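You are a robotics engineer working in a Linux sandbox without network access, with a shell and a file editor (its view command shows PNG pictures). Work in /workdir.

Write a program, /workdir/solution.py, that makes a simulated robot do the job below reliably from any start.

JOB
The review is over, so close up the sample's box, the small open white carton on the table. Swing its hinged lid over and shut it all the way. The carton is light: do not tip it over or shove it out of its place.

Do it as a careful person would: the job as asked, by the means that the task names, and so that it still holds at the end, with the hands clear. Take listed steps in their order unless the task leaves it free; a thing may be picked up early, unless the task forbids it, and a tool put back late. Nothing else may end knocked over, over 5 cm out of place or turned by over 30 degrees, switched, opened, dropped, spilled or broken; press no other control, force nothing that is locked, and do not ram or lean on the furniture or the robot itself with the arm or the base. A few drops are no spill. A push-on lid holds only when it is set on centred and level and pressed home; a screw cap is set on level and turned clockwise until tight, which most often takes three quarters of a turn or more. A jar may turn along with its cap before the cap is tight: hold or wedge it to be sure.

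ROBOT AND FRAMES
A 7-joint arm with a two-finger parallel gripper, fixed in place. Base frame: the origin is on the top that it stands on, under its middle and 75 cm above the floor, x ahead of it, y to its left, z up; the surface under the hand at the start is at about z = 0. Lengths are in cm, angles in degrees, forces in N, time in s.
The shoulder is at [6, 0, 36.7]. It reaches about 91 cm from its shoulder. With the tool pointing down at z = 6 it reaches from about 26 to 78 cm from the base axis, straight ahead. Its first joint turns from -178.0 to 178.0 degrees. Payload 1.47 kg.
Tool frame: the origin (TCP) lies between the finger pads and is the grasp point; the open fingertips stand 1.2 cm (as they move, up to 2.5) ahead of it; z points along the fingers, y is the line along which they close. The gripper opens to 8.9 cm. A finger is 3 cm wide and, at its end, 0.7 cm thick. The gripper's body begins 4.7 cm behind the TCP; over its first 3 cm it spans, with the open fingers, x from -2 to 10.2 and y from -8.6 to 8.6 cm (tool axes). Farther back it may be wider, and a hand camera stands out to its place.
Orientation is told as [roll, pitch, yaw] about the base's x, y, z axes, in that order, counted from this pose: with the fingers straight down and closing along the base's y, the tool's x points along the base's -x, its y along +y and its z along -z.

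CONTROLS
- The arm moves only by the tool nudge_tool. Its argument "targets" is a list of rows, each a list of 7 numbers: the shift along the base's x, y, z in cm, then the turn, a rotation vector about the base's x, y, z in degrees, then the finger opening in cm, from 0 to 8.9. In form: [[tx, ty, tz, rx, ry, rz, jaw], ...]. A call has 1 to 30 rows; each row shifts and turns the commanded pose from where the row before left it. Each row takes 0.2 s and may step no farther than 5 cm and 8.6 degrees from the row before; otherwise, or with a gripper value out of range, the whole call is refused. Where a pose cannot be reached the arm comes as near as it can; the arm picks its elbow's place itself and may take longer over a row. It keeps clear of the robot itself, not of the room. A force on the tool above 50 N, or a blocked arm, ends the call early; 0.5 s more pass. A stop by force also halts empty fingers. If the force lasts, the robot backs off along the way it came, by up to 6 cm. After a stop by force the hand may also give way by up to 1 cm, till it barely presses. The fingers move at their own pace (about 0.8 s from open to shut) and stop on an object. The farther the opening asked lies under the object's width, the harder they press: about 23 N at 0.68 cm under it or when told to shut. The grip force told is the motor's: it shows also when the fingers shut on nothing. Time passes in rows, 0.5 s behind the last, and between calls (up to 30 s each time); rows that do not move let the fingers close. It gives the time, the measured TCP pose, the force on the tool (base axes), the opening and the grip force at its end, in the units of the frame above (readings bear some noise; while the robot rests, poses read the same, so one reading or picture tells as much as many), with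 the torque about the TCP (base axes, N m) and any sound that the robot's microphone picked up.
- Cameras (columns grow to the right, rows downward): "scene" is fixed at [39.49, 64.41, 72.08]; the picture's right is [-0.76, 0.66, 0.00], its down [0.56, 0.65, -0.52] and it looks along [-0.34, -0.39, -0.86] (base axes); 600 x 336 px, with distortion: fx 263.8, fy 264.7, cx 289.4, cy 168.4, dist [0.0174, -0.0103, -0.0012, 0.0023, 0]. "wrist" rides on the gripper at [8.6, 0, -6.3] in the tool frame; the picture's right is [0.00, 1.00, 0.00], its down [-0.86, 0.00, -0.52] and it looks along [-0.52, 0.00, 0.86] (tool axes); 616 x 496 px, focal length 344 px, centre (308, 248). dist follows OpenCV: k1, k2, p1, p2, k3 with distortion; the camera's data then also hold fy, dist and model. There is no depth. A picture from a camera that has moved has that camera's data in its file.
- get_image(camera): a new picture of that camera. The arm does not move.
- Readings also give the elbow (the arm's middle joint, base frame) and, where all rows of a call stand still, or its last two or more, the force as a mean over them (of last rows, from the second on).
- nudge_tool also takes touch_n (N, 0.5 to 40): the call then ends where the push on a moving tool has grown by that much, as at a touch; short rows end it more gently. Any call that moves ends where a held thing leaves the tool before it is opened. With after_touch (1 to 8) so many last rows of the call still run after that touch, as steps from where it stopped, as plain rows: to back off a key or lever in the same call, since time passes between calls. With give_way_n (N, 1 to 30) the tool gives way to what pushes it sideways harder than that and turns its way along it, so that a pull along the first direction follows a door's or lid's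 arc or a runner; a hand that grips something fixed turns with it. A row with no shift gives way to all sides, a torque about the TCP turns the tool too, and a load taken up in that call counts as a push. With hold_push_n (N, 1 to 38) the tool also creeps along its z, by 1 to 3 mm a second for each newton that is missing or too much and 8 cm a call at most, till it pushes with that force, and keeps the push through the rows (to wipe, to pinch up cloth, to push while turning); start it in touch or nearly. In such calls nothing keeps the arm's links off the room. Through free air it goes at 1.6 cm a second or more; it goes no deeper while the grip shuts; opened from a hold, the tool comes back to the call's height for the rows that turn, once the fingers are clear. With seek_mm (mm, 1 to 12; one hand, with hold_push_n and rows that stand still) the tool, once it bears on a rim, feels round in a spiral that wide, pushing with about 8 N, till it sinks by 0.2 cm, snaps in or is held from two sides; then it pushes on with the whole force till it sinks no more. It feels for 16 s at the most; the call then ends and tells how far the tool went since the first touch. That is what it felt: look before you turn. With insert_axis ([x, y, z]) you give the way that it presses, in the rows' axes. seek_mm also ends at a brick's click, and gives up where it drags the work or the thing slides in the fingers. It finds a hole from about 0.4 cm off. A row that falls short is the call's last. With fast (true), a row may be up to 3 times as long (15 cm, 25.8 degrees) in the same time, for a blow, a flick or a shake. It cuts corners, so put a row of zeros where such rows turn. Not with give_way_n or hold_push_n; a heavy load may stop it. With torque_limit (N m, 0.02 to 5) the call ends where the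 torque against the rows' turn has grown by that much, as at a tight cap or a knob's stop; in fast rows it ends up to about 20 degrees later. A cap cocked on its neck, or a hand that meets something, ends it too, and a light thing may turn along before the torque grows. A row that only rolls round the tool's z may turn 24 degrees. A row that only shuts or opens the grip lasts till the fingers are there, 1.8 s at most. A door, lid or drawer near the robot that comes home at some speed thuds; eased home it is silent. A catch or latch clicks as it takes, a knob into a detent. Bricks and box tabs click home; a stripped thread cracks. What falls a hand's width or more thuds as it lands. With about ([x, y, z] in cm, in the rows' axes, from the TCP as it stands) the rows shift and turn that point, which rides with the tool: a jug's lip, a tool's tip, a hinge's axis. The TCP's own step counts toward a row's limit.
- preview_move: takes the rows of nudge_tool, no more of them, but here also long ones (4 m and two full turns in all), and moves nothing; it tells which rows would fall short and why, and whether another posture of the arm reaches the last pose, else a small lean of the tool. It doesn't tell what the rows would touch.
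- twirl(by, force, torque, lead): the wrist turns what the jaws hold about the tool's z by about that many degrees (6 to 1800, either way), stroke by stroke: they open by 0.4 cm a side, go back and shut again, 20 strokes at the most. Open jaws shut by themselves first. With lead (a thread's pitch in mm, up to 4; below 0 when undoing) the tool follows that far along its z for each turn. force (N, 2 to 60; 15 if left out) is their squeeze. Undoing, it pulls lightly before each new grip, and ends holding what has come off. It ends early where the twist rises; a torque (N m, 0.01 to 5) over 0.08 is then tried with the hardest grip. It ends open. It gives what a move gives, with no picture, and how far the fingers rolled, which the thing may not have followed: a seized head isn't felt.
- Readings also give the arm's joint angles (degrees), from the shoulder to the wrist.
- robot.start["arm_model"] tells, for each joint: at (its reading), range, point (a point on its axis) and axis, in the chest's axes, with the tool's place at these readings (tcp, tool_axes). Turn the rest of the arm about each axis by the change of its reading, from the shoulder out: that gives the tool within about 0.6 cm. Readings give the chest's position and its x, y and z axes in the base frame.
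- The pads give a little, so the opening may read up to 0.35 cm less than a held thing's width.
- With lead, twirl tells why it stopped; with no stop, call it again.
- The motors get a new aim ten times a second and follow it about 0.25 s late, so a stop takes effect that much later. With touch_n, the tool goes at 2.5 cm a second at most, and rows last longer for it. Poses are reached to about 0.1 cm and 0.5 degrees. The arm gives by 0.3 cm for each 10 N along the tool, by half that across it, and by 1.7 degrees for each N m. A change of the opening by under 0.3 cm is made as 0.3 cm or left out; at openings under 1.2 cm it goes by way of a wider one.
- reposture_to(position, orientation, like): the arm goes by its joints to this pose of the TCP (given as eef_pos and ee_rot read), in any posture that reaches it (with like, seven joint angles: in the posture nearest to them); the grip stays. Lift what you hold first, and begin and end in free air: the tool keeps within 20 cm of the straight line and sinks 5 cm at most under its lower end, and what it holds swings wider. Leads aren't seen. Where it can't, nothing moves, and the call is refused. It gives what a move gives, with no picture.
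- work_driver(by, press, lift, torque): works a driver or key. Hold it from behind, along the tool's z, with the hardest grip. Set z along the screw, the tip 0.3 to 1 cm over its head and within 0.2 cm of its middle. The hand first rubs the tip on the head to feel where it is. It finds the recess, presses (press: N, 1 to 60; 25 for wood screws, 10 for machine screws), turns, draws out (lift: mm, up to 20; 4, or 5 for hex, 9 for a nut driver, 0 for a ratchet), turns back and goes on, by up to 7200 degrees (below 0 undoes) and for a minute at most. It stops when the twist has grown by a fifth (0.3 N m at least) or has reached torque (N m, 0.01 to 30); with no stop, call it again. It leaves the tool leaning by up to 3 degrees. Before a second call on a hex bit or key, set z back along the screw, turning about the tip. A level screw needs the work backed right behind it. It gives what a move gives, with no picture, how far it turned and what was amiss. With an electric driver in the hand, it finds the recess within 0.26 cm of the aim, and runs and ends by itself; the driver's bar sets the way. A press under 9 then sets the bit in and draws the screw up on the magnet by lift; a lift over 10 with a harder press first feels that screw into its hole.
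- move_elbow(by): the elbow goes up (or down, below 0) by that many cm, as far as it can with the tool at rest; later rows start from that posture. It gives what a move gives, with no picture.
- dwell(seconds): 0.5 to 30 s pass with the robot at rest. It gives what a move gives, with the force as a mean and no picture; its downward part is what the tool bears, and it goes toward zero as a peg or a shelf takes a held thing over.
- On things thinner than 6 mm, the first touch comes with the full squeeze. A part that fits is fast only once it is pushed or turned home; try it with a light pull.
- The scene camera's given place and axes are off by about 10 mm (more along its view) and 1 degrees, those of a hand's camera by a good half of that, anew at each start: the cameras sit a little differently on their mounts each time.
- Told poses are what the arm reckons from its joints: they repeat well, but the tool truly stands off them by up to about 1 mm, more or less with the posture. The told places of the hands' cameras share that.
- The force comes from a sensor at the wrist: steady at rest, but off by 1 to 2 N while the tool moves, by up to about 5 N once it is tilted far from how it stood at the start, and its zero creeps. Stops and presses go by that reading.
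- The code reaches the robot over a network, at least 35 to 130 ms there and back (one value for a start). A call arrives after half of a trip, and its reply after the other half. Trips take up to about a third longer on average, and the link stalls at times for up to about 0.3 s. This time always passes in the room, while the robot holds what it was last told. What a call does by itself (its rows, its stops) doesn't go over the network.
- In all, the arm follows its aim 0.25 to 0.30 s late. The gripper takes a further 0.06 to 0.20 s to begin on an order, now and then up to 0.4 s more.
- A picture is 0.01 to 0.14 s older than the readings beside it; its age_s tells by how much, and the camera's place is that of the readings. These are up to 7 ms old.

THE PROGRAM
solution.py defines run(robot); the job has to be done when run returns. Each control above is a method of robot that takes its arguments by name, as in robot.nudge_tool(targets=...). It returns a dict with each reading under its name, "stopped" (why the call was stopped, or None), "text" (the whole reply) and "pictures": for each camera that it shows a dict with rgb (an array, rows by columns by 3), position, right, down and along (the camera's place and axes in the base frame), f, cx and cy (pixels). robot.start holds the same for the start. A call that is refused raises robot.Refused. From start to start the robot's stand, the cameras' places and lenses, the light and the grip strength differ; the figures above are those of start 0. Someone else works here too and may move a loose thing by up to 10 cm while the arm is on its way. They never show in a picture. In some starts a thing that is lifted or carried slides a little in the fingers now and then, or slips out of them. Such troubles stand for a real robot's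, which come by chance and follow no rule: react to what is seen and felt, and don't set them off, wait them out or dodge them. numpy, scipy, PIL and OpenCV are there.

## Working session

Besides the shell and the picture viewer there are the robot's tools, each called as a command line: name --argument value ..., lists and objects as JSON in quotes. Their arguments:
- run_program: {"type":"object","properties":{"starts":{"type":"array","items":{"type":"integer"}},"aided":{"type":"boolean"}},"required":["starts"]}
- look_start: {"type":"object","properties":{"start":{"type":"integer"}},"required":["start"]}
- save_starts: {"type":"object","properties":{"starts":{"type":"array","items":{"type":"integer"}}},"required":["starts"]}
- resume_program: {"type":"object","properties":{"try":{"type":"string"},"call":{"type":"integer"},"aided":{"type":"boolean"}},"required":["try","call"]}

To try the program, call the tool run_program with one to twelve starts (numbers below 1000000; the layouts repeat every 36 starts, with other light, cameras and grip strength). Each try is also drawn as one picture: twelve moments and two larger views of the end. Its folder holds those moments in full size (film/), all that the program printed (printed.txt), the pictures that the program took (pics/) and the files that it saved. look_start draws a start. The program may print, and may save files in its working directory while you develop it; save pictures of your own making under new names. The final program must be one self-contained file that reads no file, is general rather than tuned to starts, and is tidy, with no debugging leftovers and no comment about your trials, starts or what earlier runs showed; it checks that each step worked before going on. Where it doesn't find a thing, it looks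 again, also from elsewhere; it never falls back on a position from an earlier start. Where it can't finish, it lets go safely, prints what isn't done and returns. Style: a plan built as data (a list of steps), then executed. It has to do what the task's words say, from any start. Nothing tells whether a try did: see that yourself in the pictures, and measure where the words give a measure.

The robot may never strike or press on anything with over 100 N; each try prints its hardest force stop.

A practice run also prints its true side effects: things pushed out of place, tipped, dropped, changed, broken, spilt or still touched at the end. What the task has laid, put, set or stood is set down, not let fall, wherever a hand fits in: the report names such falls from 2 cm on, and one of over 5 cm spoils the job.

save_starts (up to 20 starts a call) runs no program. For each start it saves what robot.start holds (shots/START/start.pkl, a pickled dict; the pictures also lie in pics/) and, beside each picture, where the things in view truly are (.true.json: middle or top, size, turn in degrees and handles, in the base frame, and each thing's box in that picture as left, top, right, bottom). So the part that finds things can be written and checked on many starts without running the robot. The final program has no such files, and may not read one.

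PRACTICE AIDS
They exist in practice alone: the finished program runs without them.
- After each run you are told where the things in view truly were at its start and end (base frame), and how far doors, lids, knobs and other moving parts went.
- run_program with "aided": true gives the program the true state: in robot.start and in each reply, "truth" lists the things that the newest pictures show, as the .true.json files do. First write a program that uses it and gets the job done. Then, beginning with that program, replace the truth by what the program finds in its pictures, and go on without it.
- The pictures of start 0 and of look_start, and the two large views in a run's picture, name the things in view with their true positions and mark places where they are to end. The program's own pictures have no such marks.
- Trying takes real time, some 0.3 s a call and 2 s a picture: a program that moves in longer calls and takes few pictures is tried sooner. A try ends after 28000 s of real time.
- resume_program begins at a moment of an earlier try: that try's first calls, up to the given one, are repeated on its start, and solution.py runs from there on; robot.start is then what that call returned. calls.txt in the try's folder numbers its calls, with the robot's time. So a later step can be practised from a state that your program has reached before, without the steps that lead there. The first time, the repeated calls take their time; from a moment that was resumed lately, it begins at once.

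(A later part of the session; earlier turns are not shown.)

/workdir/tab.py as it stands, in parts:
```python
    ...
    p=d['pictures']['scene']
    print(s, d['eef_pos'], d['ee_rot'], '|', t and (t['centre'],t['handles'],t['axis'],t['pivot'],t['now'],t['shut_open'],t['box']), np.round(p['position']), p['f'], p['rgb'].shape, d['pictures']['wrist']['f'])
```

View /workdir/pics/a.png

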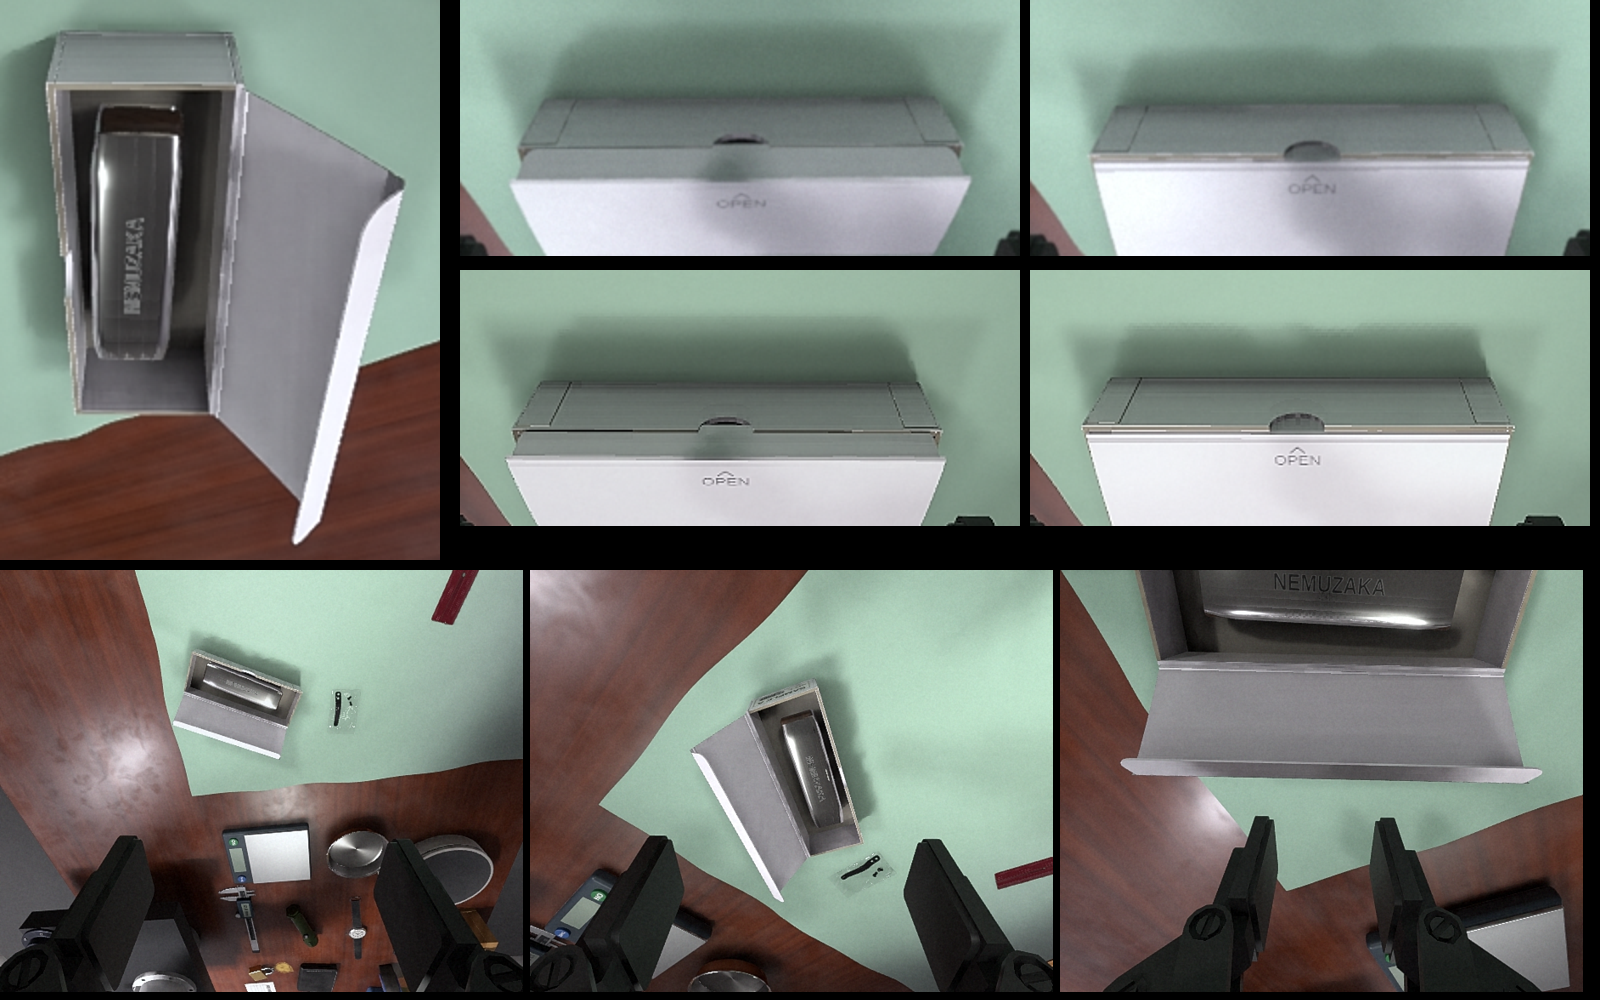

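```bash
cd /workdir; cat > vision.py <<'E'
import itertools
from dataclasses import dataclass

import cv2
import numpy as np

# The carton, in cm. Its own frame: u along the hinge, v from the hinge to the front, z up.
LENGTH, WIDTH, FOOT, RIM = 14.0, 5.0, 0.1, 3.0
LID_DEPTH, FLAP_DEPTH, FLAP_INSET = 4.9, 1.4, 0.2
LID_OPEN, LID_LIMIT = 125.0, 150.0
REACH = (28.0, 78.0)

# A pose of the carton is [x, y, yaw, lid angle, rise]; rise takes up the camera's error in height.
X, Y, YAW, LID, RISE = range(5)


def carton_model():
    """Panels (three corners each) and edges, with points as [u, v, z, along lid, along flap]."""
    u, v = LENGTH / 2, WIDTH / 2
    ring = [(-u, -v), (u, -v), (u, v), (-u, v)]
    top = [(a, b, RIM, 0, 0) for a, b in ring]
    foot = [(a, b, FOOT, 0, 0) for a, b in ring]
    tip = [(a, -v, RIM, LID_DEPTH, 0) for a in (-u, u)]
    fold = [(a, -v, RIM, LID_DEPTH, 0) for a in (FLAP_INSET - u, u - FLAP_INSET)]
    tuck = [(a, -v, RIM, LID_DEPTH - 0.1, FLAP_DEPTH) for a in (FLAP_INSET - u, u - FLAP_INSET)]
    panels = [(top[i], top[i - 1], foot[i]) for i in range(4)]
    panels += [(top[0], top[1], top[3]), (top[0], top[1], tip[0]), (fold[0], fold[1], tuck[0])]
    upper = [(top[i], top[i - 1]) for i in range(4)] + [(top[0], tip[0]), (top[1], tip[1]), tip]
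    lower = [(foot[i], foot[i - 1]) for i in range(4)] + list(zip(top, foot))
    return np.array(panels), np.array(upper), np.array(upper + lower + [tuck] + list(zip(fold, tuck)))


def edge_samples(edges, spacing):
    """Pairs of neighbouring points along the edges; the long edges are sampled half as densely."""
    pairs = []
    for a, b in edges:
        length = np.linalg.norm(b - a)
        count = max(1, round(length / spacing / (2 if length > WIDTH + 1 else 1)))
        for share in (np.arange(count) + 0.5) / count:
            pairs.append([a + (b - a) * share, a + (b - a) * (share + 0.2 / length)])
    return np.array(pairs)


PANELS, UPPER_EDGES, ALL_EDGES = carton_model()
SEARCH_SAMPLES = edge_samples(UPPER_EDGES, 1.3)
FIT_SAMPLES = edge_samples(ALL_EDGES, 0.4)


def place(points, poses):
    """Base-frame places of model points for each pose, as (poses, ..., 3)."""
    shape = (5, -1) + (1,) * (points.ndim - 1)
    x, y, yaw, lid, rise = np.atleast_2d(poses).T.reshape(shape).astype(np.float32)
    yaw, lid = np.radians(yaw), np.radians(lid)
    u, v, z, on_lid, on_flap = np.moveaxis(points, -1, 0).astype(np.float32)
    v = v + on_lid * np.cos(lid) + on_flap * np.sin(lid)
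    z = z + on_lid * np.sin(lid) - on_flap * np.cos(lid) + rise
    return np.stack([x + u * np.cos(yaw) - v * np.sin(yaw), y + u * np.sin(yaw) + v * np.cos(yaw), z], -1)


class View:
    """One picture, with what is needed to match the carton's edges in it."""

    def __init__(self, picture):
        self.picture = picture
        self.position = np.array(picture["position"], np.float32)
        self.axes = np.array([picture[k] for k in ("right", "down", "along")], np.float32)
        self.size = np.array(picture["rgb"].shape[1::-1])
        self.fields = {}
        red, green, blue = np.moveaxis(np.log(picture["rgb"].astype(np.float32) + 25), -1, 0)
        self.channels = np.dstack([(red + green + blue) / 3, 2 * (green - red), 2 * (green - blue)])

    def project(self, points):
        p = self.picture
        x, y, z = np.moveaxis((points - self.position) @ self.axes.T, -1, 0)
        z = np.maximum(z, 1.0)
        x, y = np.clip(x / z, -2, 2), np.clip(y / z, -2, 2)
        if "dist" in p:
            k1, k2, p1, p2, k3 = map(float, p["dist"])
            r2 = np.minimum(x * x + y * y, 3.0)
            radial = 1 + r2 * (k1 + r2 * (k2 + r2 * k3))
            x, y = (x * radial + 2 * p1 * x * y + p2 * (r2 + 2 * x * x),
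                    y * radial + 2 * p2 * x * y + p1 * (r2 + 2 * y * y))
        return np.stack([p["f"] * x + p["cx"], p.get("fy", p["f"]) * y + p["cy"]], -1)

    def contains(self, pixels):
        return np.all((pixels > 2) & (pixels < self.size - 3), -1)

    def edge_field(self, blur):
        """Edge direction (as a doubled angle) times a saturating edge strength, spread by blur pixels."""
        blur = max(1, round(blur))
        if blur not in self.fields:
            smooth = cv2.GaussianBlur(self.channels, (0, 0), 1.0)
            gx, gy = (cv2.Sobel(smooth, cv2.CV_32F, *d, scale=1 / 8) for d in ((1, 0), (0, 1)))
            tensor = np.dstack([(gx * gx - gy * gy).sum(2), (2 * gx * gy).sum(2), (gx * gx + gy * gy).sum(2)])
            field = tensor[..., :2] / (tensor[..., 2:] + K ** 2)
            if blur > 1:
                field = cv2.GaussianBlur(field, (0, 0), blur)
            self.fields[blur] = field
        return self.fields[blur]

    def agreement(self, samples, poses, blur):
        """How well each sample lies on an edge of its own direction (-1 to 1), for each pose."""
        pixels = self.project(place(samples, poses))
        at = np.ascontiguousarray(pixels[:, :, 0], np.float32)
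        dx, dy = np.moveaxis(pixels[:, :, 1] - at, -1, 0)
        field = cv2.remap(self.edge_field(blur), at, None, cv2.INTER_LINEAR)
        return ((dy * dy - dx * dx) * field[..., 0] - 2 * dx * dy * field[..., 1]) / (dx * dx + dy * dy + 1e-6)

    def unhidden(self, pose):
        """The samples that the carton itself does not hide from this camera."""
        points = place(FIT_SAMPLES[:, 0], pose)[0]
        rays = self.position - points
        rays /= np.linalg.norm(rays, axis=1, keepdims=True)
        free = np.ones(len(points), bool)
        for corner, a, b in place(PANELS, pose)[0]:
            sides = np.array([a - corner, b - corner])
            normal = np.cross(*sides)
            distance = (corner - points) @ normal / (rays @ normal + 1e-9)
            share = (points + distance[:, None] * rays - corner) @ sides.T / (sides ** 2).sum(1)
            free &= ~((distance > 0.1) & np.all((share > 0) & (share < 1), 1))
        return FIT_SAMPLES[free]

    def pixels_per_cm(self, pose):
        return self.picture["f"] / np.linalg.norm(self.position - [pose[X], pose[Y], RIM])


K = 0.02


@dataclass
class Sighting:
    pose: np.ndarray
    score: float
    in_view: float


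NEIGHBOURS = np.array(list(itertools.product((0, -1, 1), repeat=5)))


def fit(view, pose, steps=(0.5, 0.25, 0.12, 0.05)):
    """Climb from a rough pose to the one whose edges match the picture best."""
    pose = np.array(pose, float)
    for step in steps:
        blur = 0.7 * step * view.pixels_per_cm(pose)
        for _ in range(6):
            trials = pose + NEIGHBOURS * step * np.array([0.6, 0.6, 5.0, 10.0, 0.6])
            trials[:, LID] = np.clip(trials[:, LID], -2, LID_LIMIT)
            trials[:, RISE] = np.clip(trials[:, RISE], -1.5, 1.5)
            best = view.agreement(view.unhidden(pose), trials, blur).mean(1).argmax()
            pose = trials[best]
            if best == 0:
                break
    samples = view.unhidden(pose)
    inside = view.contains(view.project(place(samples[:, 0], pose)[0]))
    score = view.agreement(samples, pose, 1)[0, inside].sum() / max(inside.sum(), 0.4 * len(samples))
    return Sighting(pose, float(score), float(inside.mean()))


def search(view, lid, count=8):
    """The best matches of the carton anywhere in reach in this picture, best first."""
    line = np.arange(-REACH[1], REACH[1], 1.0)
    spots = np.stack(np.meshgrid(line, line), -1).reshape(-1, 2)
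    radius = np.linalg.norm(spots, axis=1)
    spots = spots[(radius > REACH[0]) & (radius < REACH[1])]
    spots = spots[view.contains(view.project(np.c_[spots, np.full(len(spots), RIM)]))]
    if not len(spots):
        return []
    blur = 0.35 * view.pixels_per_cm(spots.mean(0))
    poses = np.array([np.c_[spots, np.tile([yaw, lid, 0], (len(spots), 1))] for yaw in range(0, 360, 10)])
    scores = np.array([view.agreement(SEARCH_SAMPLES, batch, blur).mean(1) for batch in poses]).ravel()
    poses = poses.reshape(-1, 5)
    found = []
    for _ in range(count):
        pose = poses[scores.argmax()]
        near = np.linalg.norm(poses[:, :2] - pose[:2], axis=1) < 2.5
        scores[near & (np.abs(wrap(poses[:, YAW] - pose[YAW])) < 25)] = -1
        found.append(fit(view, pose))
    return sorted(found, key=lambda s: -s.score * s.in_view)


def wrap(angle):
    return (angle + 180) % 360 - 180
E
cat > tv.py <<'E'
import pickle,glob,time,json,sys,numpy as np,cv2
import vision as V
from PIL import Image
def truepose(T):
    L=T['small carton lid']; u=np.array(L['axis']); u/=np.linalg.norm(u); v=np.array([-u[1],u[0],0]); c=np.array(L['pivot'])+2.5*v
    return np.array([c[0],c[1],np.degrees(np.arctan2(u[1],u[0])),L['now'],0])
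def overlay(view,pose,z=2):
    im=cv2.resize(view.picture['rgb'],None,fx=z,fy=z,interpolation=cv2.INTER_CUBIC)
    for p in view.project(V.place(view.unhidden(pose)[:,0],pose)[0]): cv2.circle(im,tuple(int(round(x)) for x in (p+.5)*z-.5),1,(255,0,0),-1)
    return im
def err(pose,t):
    a=np.radians(t[2]); d=pose-t
    return np.array([d[0]*np.cos(a)+d[1]*np.sin(a),-d[0]*np.sin(a)+d[1]*np.cos(a),V.wrap(d[2]),d[3],d[4]])
np.set_printoptions(precision=2,suppress=True,linewidth=200)
if __name__=='__main__':
    ims=[]
    for f in sorted(glob.glob('runs/007*/log.pkl')):
        print(f)
        for l in pickle.load(open(f,'rb')):
            t=truepose(l['truth']); view=V.View(l['pic']); t0=time.time()
            if l['tag']=='over':
                c=V.search(view,125); s=c[0]; extra=[round(x.score*x.in_view,2) for x in c if np.linalg.norm(err(x.pose,t)[:2])>2 or abs(err(x.pose,t)[2])>20][:2]
            else: s=V.fit(view,t); extra=''
            print(f"  {l['tag']:8s}",err(s.pose,t),round(s.score,2),round(s.in_view,2),extra,round(time.time()-t0,1))
            if 'start21' in f: ims.append(overlay(view,s.pose)[200:900,150:1050])
    W=np.vstack([np.hstack(ims[1:4]),np.hstack(ims[4:7])])
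    Image.fromarray(W).resize((1890,980)).save('pics/a.png')
E
python3 tv.py
```

```text
runs/007_start0/log.pkl
  over     [-0.08 -0.13  0.1   1.9  -1.5 ] 0.84 1.0 [0.64, 0.5] 2.6
  near70   [ 0.31  0.4   0.    0.7  -1.36] 0.86 1.0  0.2
  near-70  [ 0.03 -0.33  0.    3.6  -1.5 ] 0.87 1.0  0.2
  near0    [ 0.47 -0.11  0.    6.8  -1.5 ] 0.81 1.0  0.2
  behind   [ 0.49  0.12  0.25  1.5  -1.34] 0.84 0.77  0.2
  part     [ 0.41 -0.02  0.85  0.7  -1.11] 0.78 1.0  0.2
  shut     [ 0.49 -0.15  0.35  3.4  -1.19] 0.87 1.0  0.2
runs/007_start1/log.pkl
  over     [ 0.47  0.06 -0.55  0.7  -0.4 ] 0.79 1.0 [0.45, 0.4] 1.7
  near70   [-0.03 -0.1  -0.25  1.3   0.1 ] 0.87 1.0  0.2
  near-70  [ 0.37  0.39 -0.6   1.7   0.19] 0.84 1.0  0.3
  near0    [-0.02  0.32  0.    4.3   0.22] 0.82 1.0  0.2
  behind   [0.01 0.39 0.   3.2  0.33] 0.8 0.76  0.2
  part     [-0.12  0.14  0.35  1.8   0.37] 0.78 1.0  0.2
  shut     [-0.05  0.19  0.25  3.    0.31] 0.87 1.0  0.2
runs/007_start18/log.pkl
  over     [ 0.45 -0.17 -1.1   0.8  -1.02] 0.85 1.0 [0.7, 0.64] 2.9
  near70   [ 0.37  0.1  -0.9   1.3  -0.8 ] 0.86 1.0  0.2
  near-70  [-0.05 -0.08 -0.9   1.7  -0.94] 0.86 1.0  0.3
  near0    [ 0.28 -0.15 -1.15  6.   -0.8 ] 0.82 1.0  0.2
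  behind   [ 0.51  0.05 -1.5   2.5  -0.87] 0.81 0.78  0.2
  part     [ 0.22 -0.18 -0.65  1.2  -0.52] 0.8 1.0  0.2
  shut     [ 0.27 -0.13 -0.9   3.7  -0.6 ] 0.85 1.0  0.2
runs/007_start21/log.pkl
  over     [-0.1  -0.37  0.4   1.5  -0.36] 0.79 1.0 [0.66, 0.63] 3.0
  near70   [ 0.36 -0.58  0.6   3.6  -0.29] 0.86 1.0  0.3
  near-70  [-0.83  0.47 -0.25  3.2  -0.31] 0.85 1.0  0.3
  near0    [-0.55 -0.41  0.    6.6  -0.13] 0.85 1.0  0.2
  behind   [-0.74 -0.36  0.    2.   -0.03] 0.86 0.79  0.2
  part     [-0.62 -0.5   0.    3.2  -0.03] 0.8 1.0  0.2
  shut     [-0.65 -0.48  0.   -2.    0.01] 0.91 1.0  0.2
runs/007_start3/log.pkl
  over     [ 0.01  0.07 -0.2   0.7  -0.39] 0.82 0.91 [0.66, 0.62] 3.1
  near70   [-0.03 -0.27 -0.35  1.7  -0.14] 0.87 1.0  0.2
  near-70  [ 0.05  0.32 -0.35  1.4  -0.17] 0.86 1.0  0.3
  near0    [-0.24  0.05  0.    4.5  -0.19] 0.83 1.0  0.2
  behind   [-0.1   0.2  -0.6   1.6  -0.12] 0.83 0.78  0.2
  part     [-0.27  0.1   0.25  1.7   0.08] 0.81 1.0  0.2
  shut     [-0.25  0.09  0.35  3.2   0.03] 0.87 1.0  0.2
runs/007_start30/log.pkl
  over     [ 0.68 -0.53 -1.45  0.7  -0.49] 0.89 0.96 [0.66, 0.59] 2.9
  near70   [ 0.93 -0.27 -1.5   2.5  -0.33] 0.88 1.0  0.3
  near-70  [-0.86 -0.05 -1.25  1.3  -0.4 ] 0.87 1.0  0.3
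  near0    [-0.03 -0.73 -1.5   5.5  -0.28] 0.83 1.0  0.2
  behind   [ 0.17 -0.62 -1.5   2.   -0.26] 0.84 0.82  0.2
  part     [-0.12 -0.88 -1.6   0.5  -0.11] 0.79 1.0  0.2
  shut     [-0.15 -0.76 -1.85 -1.2  -0.1 ] 0.88 1.0  0.2
runs/007_start7/log.pkl
  over     [-0.25 -0.84  0.05  0.8  -0.5 ] 0.85 1.0 [0.67, 0.62] 2.5
  near70   [ 1.17 -0.1   0.25  1.3  -0.41] 0.88 1.0  0.2
  near-70  [-1.01 -0.5   0.    2.4  -0.49] 0.87 1.0  0.3
  near0    [ 0.26 -1.05  0.25  5.   -0.35] 0.85 1.0  0.2
  behind   [ 0.16 -0.92  0.    2.   -0.26] 0.87 0.81  0.2
  part     [ 0.15 -1.13  0.    1.7  -0.21] 0.79 1.0  0.2
  shut     [ 0.17 -1.09  0.25  3.   -0.21] 0.89 1.0  0.2
runs/007_start9/log.pkl
  over     [-0.47  0.28 -0.2  -1.2  -0.64] 0.83 1.0 [0.41, 0.34] 2.1
  near70   [ 0.96 -0.07 -0.25  1.3  -0.61] 0.86 1.0  0.3
  near-70  [-0.63 -0.48 -0.35  3.1  -0.6 ] 0.83 1.0  0.3
  near0    [ 0.36 -0.74 -0.35  4.8  -0.41] 0.83 1.0  0.2
  behind   [ 0.35 -0.7  -0.35  2.2  -0.36] 0.85 0.81  0.3
  part     [ 0.32 -0.85 -0.35  1.2  -0.26] 0.78 1.0  0.2
  shut     [ 0.34 -0.71 -0.35 -1.2  -0.29] 0.89 1.0  0.2
```

View /workdir/pics/a.png

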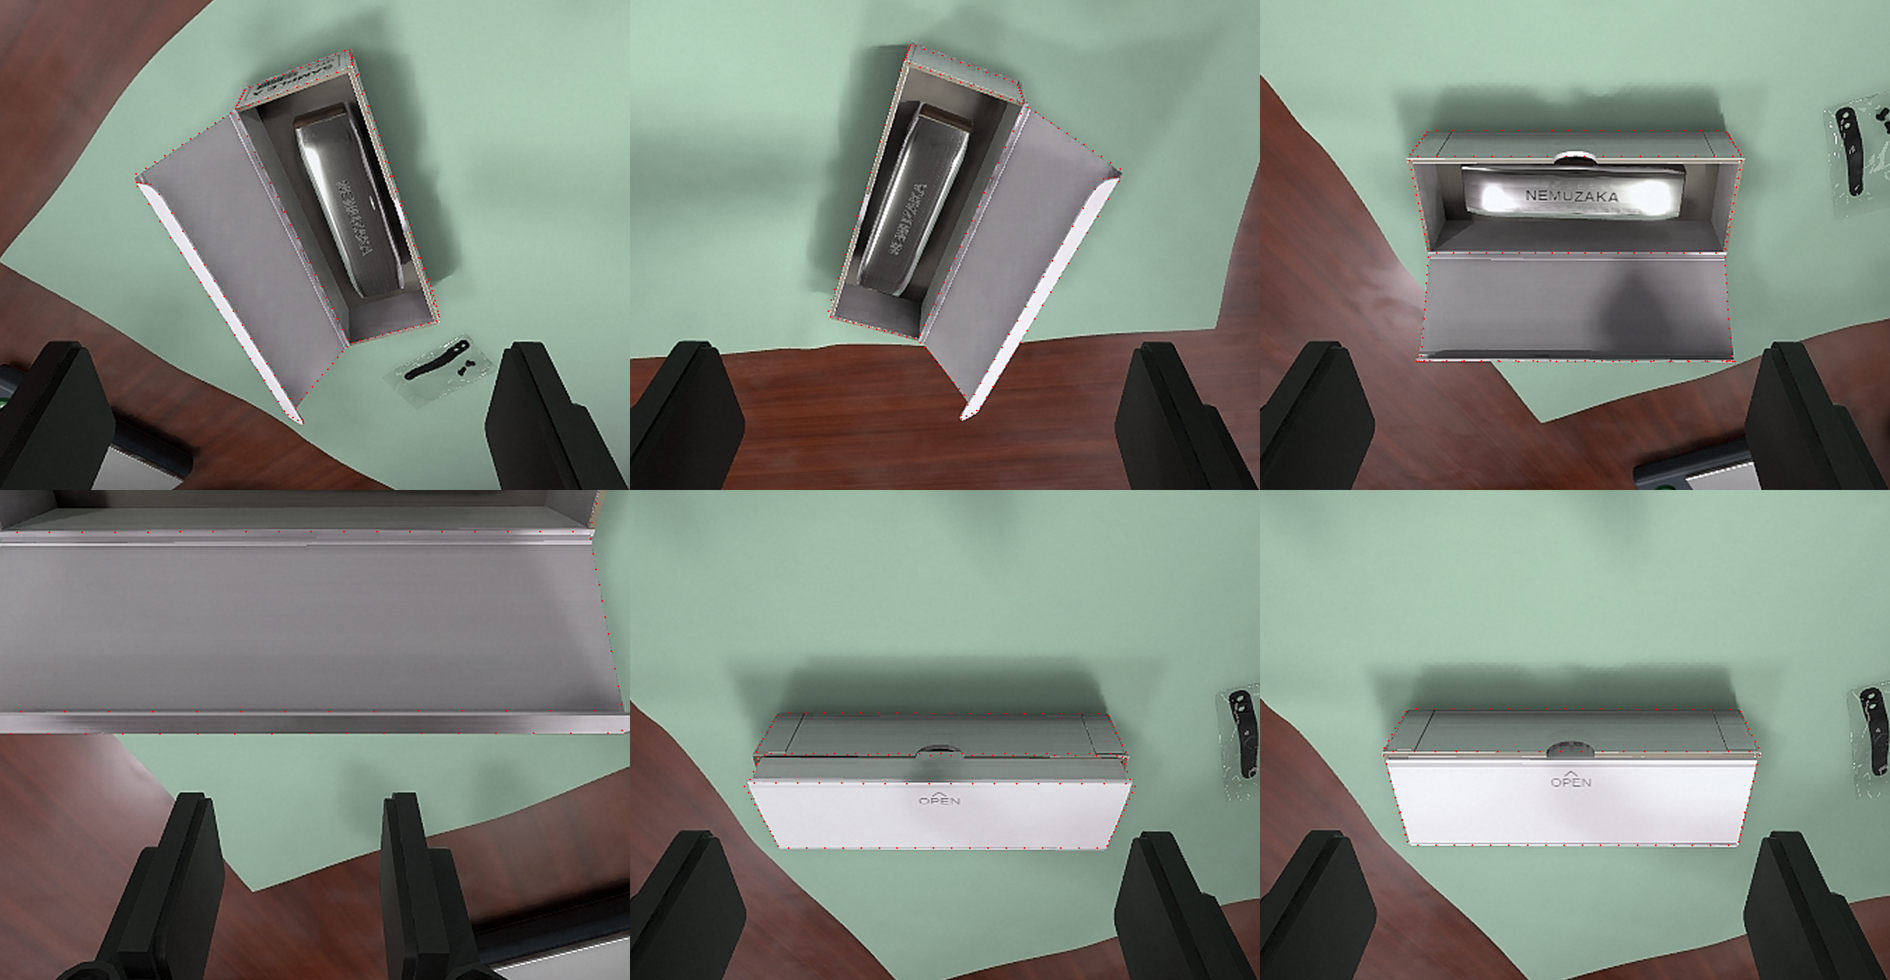

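```bash
cd /workdir; cat > tune.py <<'E'
import pickle,glob,numpy as np
import vision as V
from tv import *
from scipy.optimize import minimize
D=[]
for f in sorted(glob.glob('runs/007*/log.pkl')):
    for l in pickle.load(open(f,'rb')):
        if l['tag']=='over': continue
        t=truepose(l['truth']); view=V.View(l['pic']); p=V.fit(view,t).pose; p[3]=t[3]; D.append((view,p,t,l['tag']))
NB=V.NEIGHBOURS[V.NEIGHBOURS[:,3]==0]
def ev(x,show=False):
    V.LENGTH,V.WIDTH,V.FOOT,V.LID_DEPTH,V.FLAP_DEPTH,V.FLAP_INSET=x
    V.PANELS,V.UPPER_EDGES,V.ALL_EDGES=V.carton_model(); V.FIT_SAMPLES=V.edge_samples(V.ALL_EDGES,0.4)
    S=[];R=[]
    for view,p,t,tag in D:
        p=p.copy(); sm=view.unhidden(p)
        for st in (0.1,0.1,0.05,0.05,0.025):
            tr=p+NB*st*np.array([.6,.6,5,0,.6]); sc=view.agreement(sm,tr,1).mean(1); p=tr[sc.argmax()]
        S.append(sc.max()); R.append(p[4])
    return np.mean(S),np.mean(R)
x=np.array([14,5,.1,4.9,1.4,.2]); best,_=ev(x); print(best,_)
for st in (0.1,0.05):
  for it in range(2):
    for i in range(1,6):
        for sg in (1,-1):
            while True:
                y=x.copy(); y[i]+=sg*st; s,r=ev(y)
                if s>best: best=s;x=y;rr=r
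                else: break
    print(x,best,rr,flush=True)
E
time python3 tune.py
cat > ts.py <<'E'
import pickle,json,numpy as np,vision as V,sys
from tv import *
for s in range(36):
    d=pickle.load(open(f'shots/{s}/start.pkl','rb')); T={}
    for c in ('scene','wrist'):
        T.update({t['name']:t for t in json.load(open(f'shots/{s}/pics/000_{c}.true.json'))['things']})
    t=truepose(T); out=[]
    for c in ('scene','wrist'):
        view=V.View(d['pictures'][c]); C=V.search(view,125)
        good=[x for x in C if np.linalg.norm(x.pose[:2]-t[:2])<2.5+2*(c=='scene') and abs(V.wrap(x.pose[2]-t[2]))<15]
        nearb=[x for x in C if np.linalg.norm(x.pose[:2]-t[:2])<10]
        far=[x for x in C if np.linalg.norm(x.pose[:2]-t[:2])>=10]
        g=lambda L: f'{L[0].score*L[0].in_view:.2f}' if L else ' -- '
        out.append(f'{c} true {g(good)} near {g(nearb)} far {g(far)}')
    print(s,*out,sep=' | ',flush=True)
E
time python3 ts.py
```

```text
0.7987402 -0.3263125
[14.   5.   0.1  5.   1.3  0.2] 0.8165105 -0.405375
[14.   5.   0.1  5.   1.3  0.2] 0.8165105 -0.405375
[14.    5.    0.1   4.95  1.25  0.35] 0.8211691 -0.39693749999999994
[14.    5.    0.15  4.95  1.2   0.35] 0.82151604 -0.39943749999999995
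0 | scene true 0.74 near 0.79 far 0.57 | wrist true  --  near  --  far 0.49
1 | scene true 0.73 near 0.73 far 0.67 | wrist true  --  near  --  far 0.45
2 | scene true 0.82 near 0.82 far 0.71 | wrist true 0.82 near 0.82 far 0.50
3 | scene true 0.76 near 0.76 far 0.60 | wrist true  --  near  --  far 0.46
4 | scene true  --  near  --  far 0.50 | wrist true 0.41 near 0.41 far 0.51
5 | scene true 0.79 near 0.79 far 0.69 | wrist true 0.77 near 0.77 far 0.55
6 | scene true 0.77 near 0.77 far 0.69 | wrist true  --  near  --  far 0.52
7 | scene true 0.84 near 0.84 far 0.67 | wrist true  --  near  --  far 0.51
8 | scene true 0.67 near 0.67 far 0.68 | wrist true  --  near  --  far 0.46
9 | scene true  --  near  --  far 0.58 | wrist true 0.78 near 0.78 far 0.55
10 | scene true 0.82 near 0.82 far 0.61 | wrist true 0.77 near 0.77 far 0.51
11 | scene true 0.79 near 0.79 far 0.61 | wrist true  --  near  --  far 0.51
12 | scene true  --  near  --  far 0.65 | wrist true  --  near  --  far 0.51
13 | scene true  --  near  --  far 0.72 | wrist true  --  near  --  far 0.46
14 | scene true  --  near 0.50 far 0.70 | wrist true  --  near  --  far 0.51
15 | scene true  --  near  --  far 0.71 | wrist true  --  near  --  far 0.51
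16 | scene true 0.72 near 0.72 far 0.66 | wrist true 0.59 near 0.59 far 0.60
17 | scene true 0.72 near 0.72 far 0.63 | wrist true  --  near  --  far 0.45
18 | scene true 0.77 near 0.77 far 0.67 | wrist true 0.74 near 0.74 far 0.43
19 | scene true 0.83 near 0.83 far 0.67 | wrist true  --  near  --  far 0.50
20 | scene true  --  near  --  far 0.64 | wrist true 0.77 near 0.77 far 0.41
21 | scene true 0.69 near 0.69 far 0.60 | wrist true  --  near  --  far 0.51
22 | scene true  --  near  --  far 0.62 | wrist true 0.80 near 0.80 far 0.57
23 | scene true 0.81 near 0.81 far 0.49 | wrist true  --  near  --  far 0.55
24 | scene true 0.79 near 0.79 far 0.56 | wrist true 0.78 near 0.78 far 0.43
25 | scene true  --  near  --  far 0.59 | wrist true 0.73 near 0.73 far 0.48
26 | scene true 0.80 near 0.80 far 0.63 | wrist true 0.80 near 0.80 far 0.45
27 | scene true  --  near  --  far 0.58 | wrist true 0.80 near 0.80 far 0.44
28 | scene true  --  near  --  far 0.54 | wrist true 0.82 near 0.82 far 0.52
29 | scene true 0.62 near 0.71 far 0.65 | wrist true  --  near  --  far 0.56
30 | scene true 0.80 near 0.80 far 0.64 | wrist true 0.85 near 0.85 far 0.54
31 | scene true 0.73 near 0.73 far 0.52 | wrist true  --  near  --  far 0.54
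32 | scene true  --  near 0.54 far 0.64 | wrist true  --  near  --  far 0.48
33 | scene true 0.83 near 0.83 far 0.65 | wrist true 0.81 near 0.81 far 0.57
34 | scene true  --  near  --  far 0.68 | wrist true  --  near  --  far 0.36
35 | scene true 0.82 near 0.82 far 0.68 | wrist true  --  near  --  far 0.54
real	1m3.481s
user	0m51.971s
sys	0m1.310s

real	5m20.358s
user	4m19.941s
sys	0m2.417s
```

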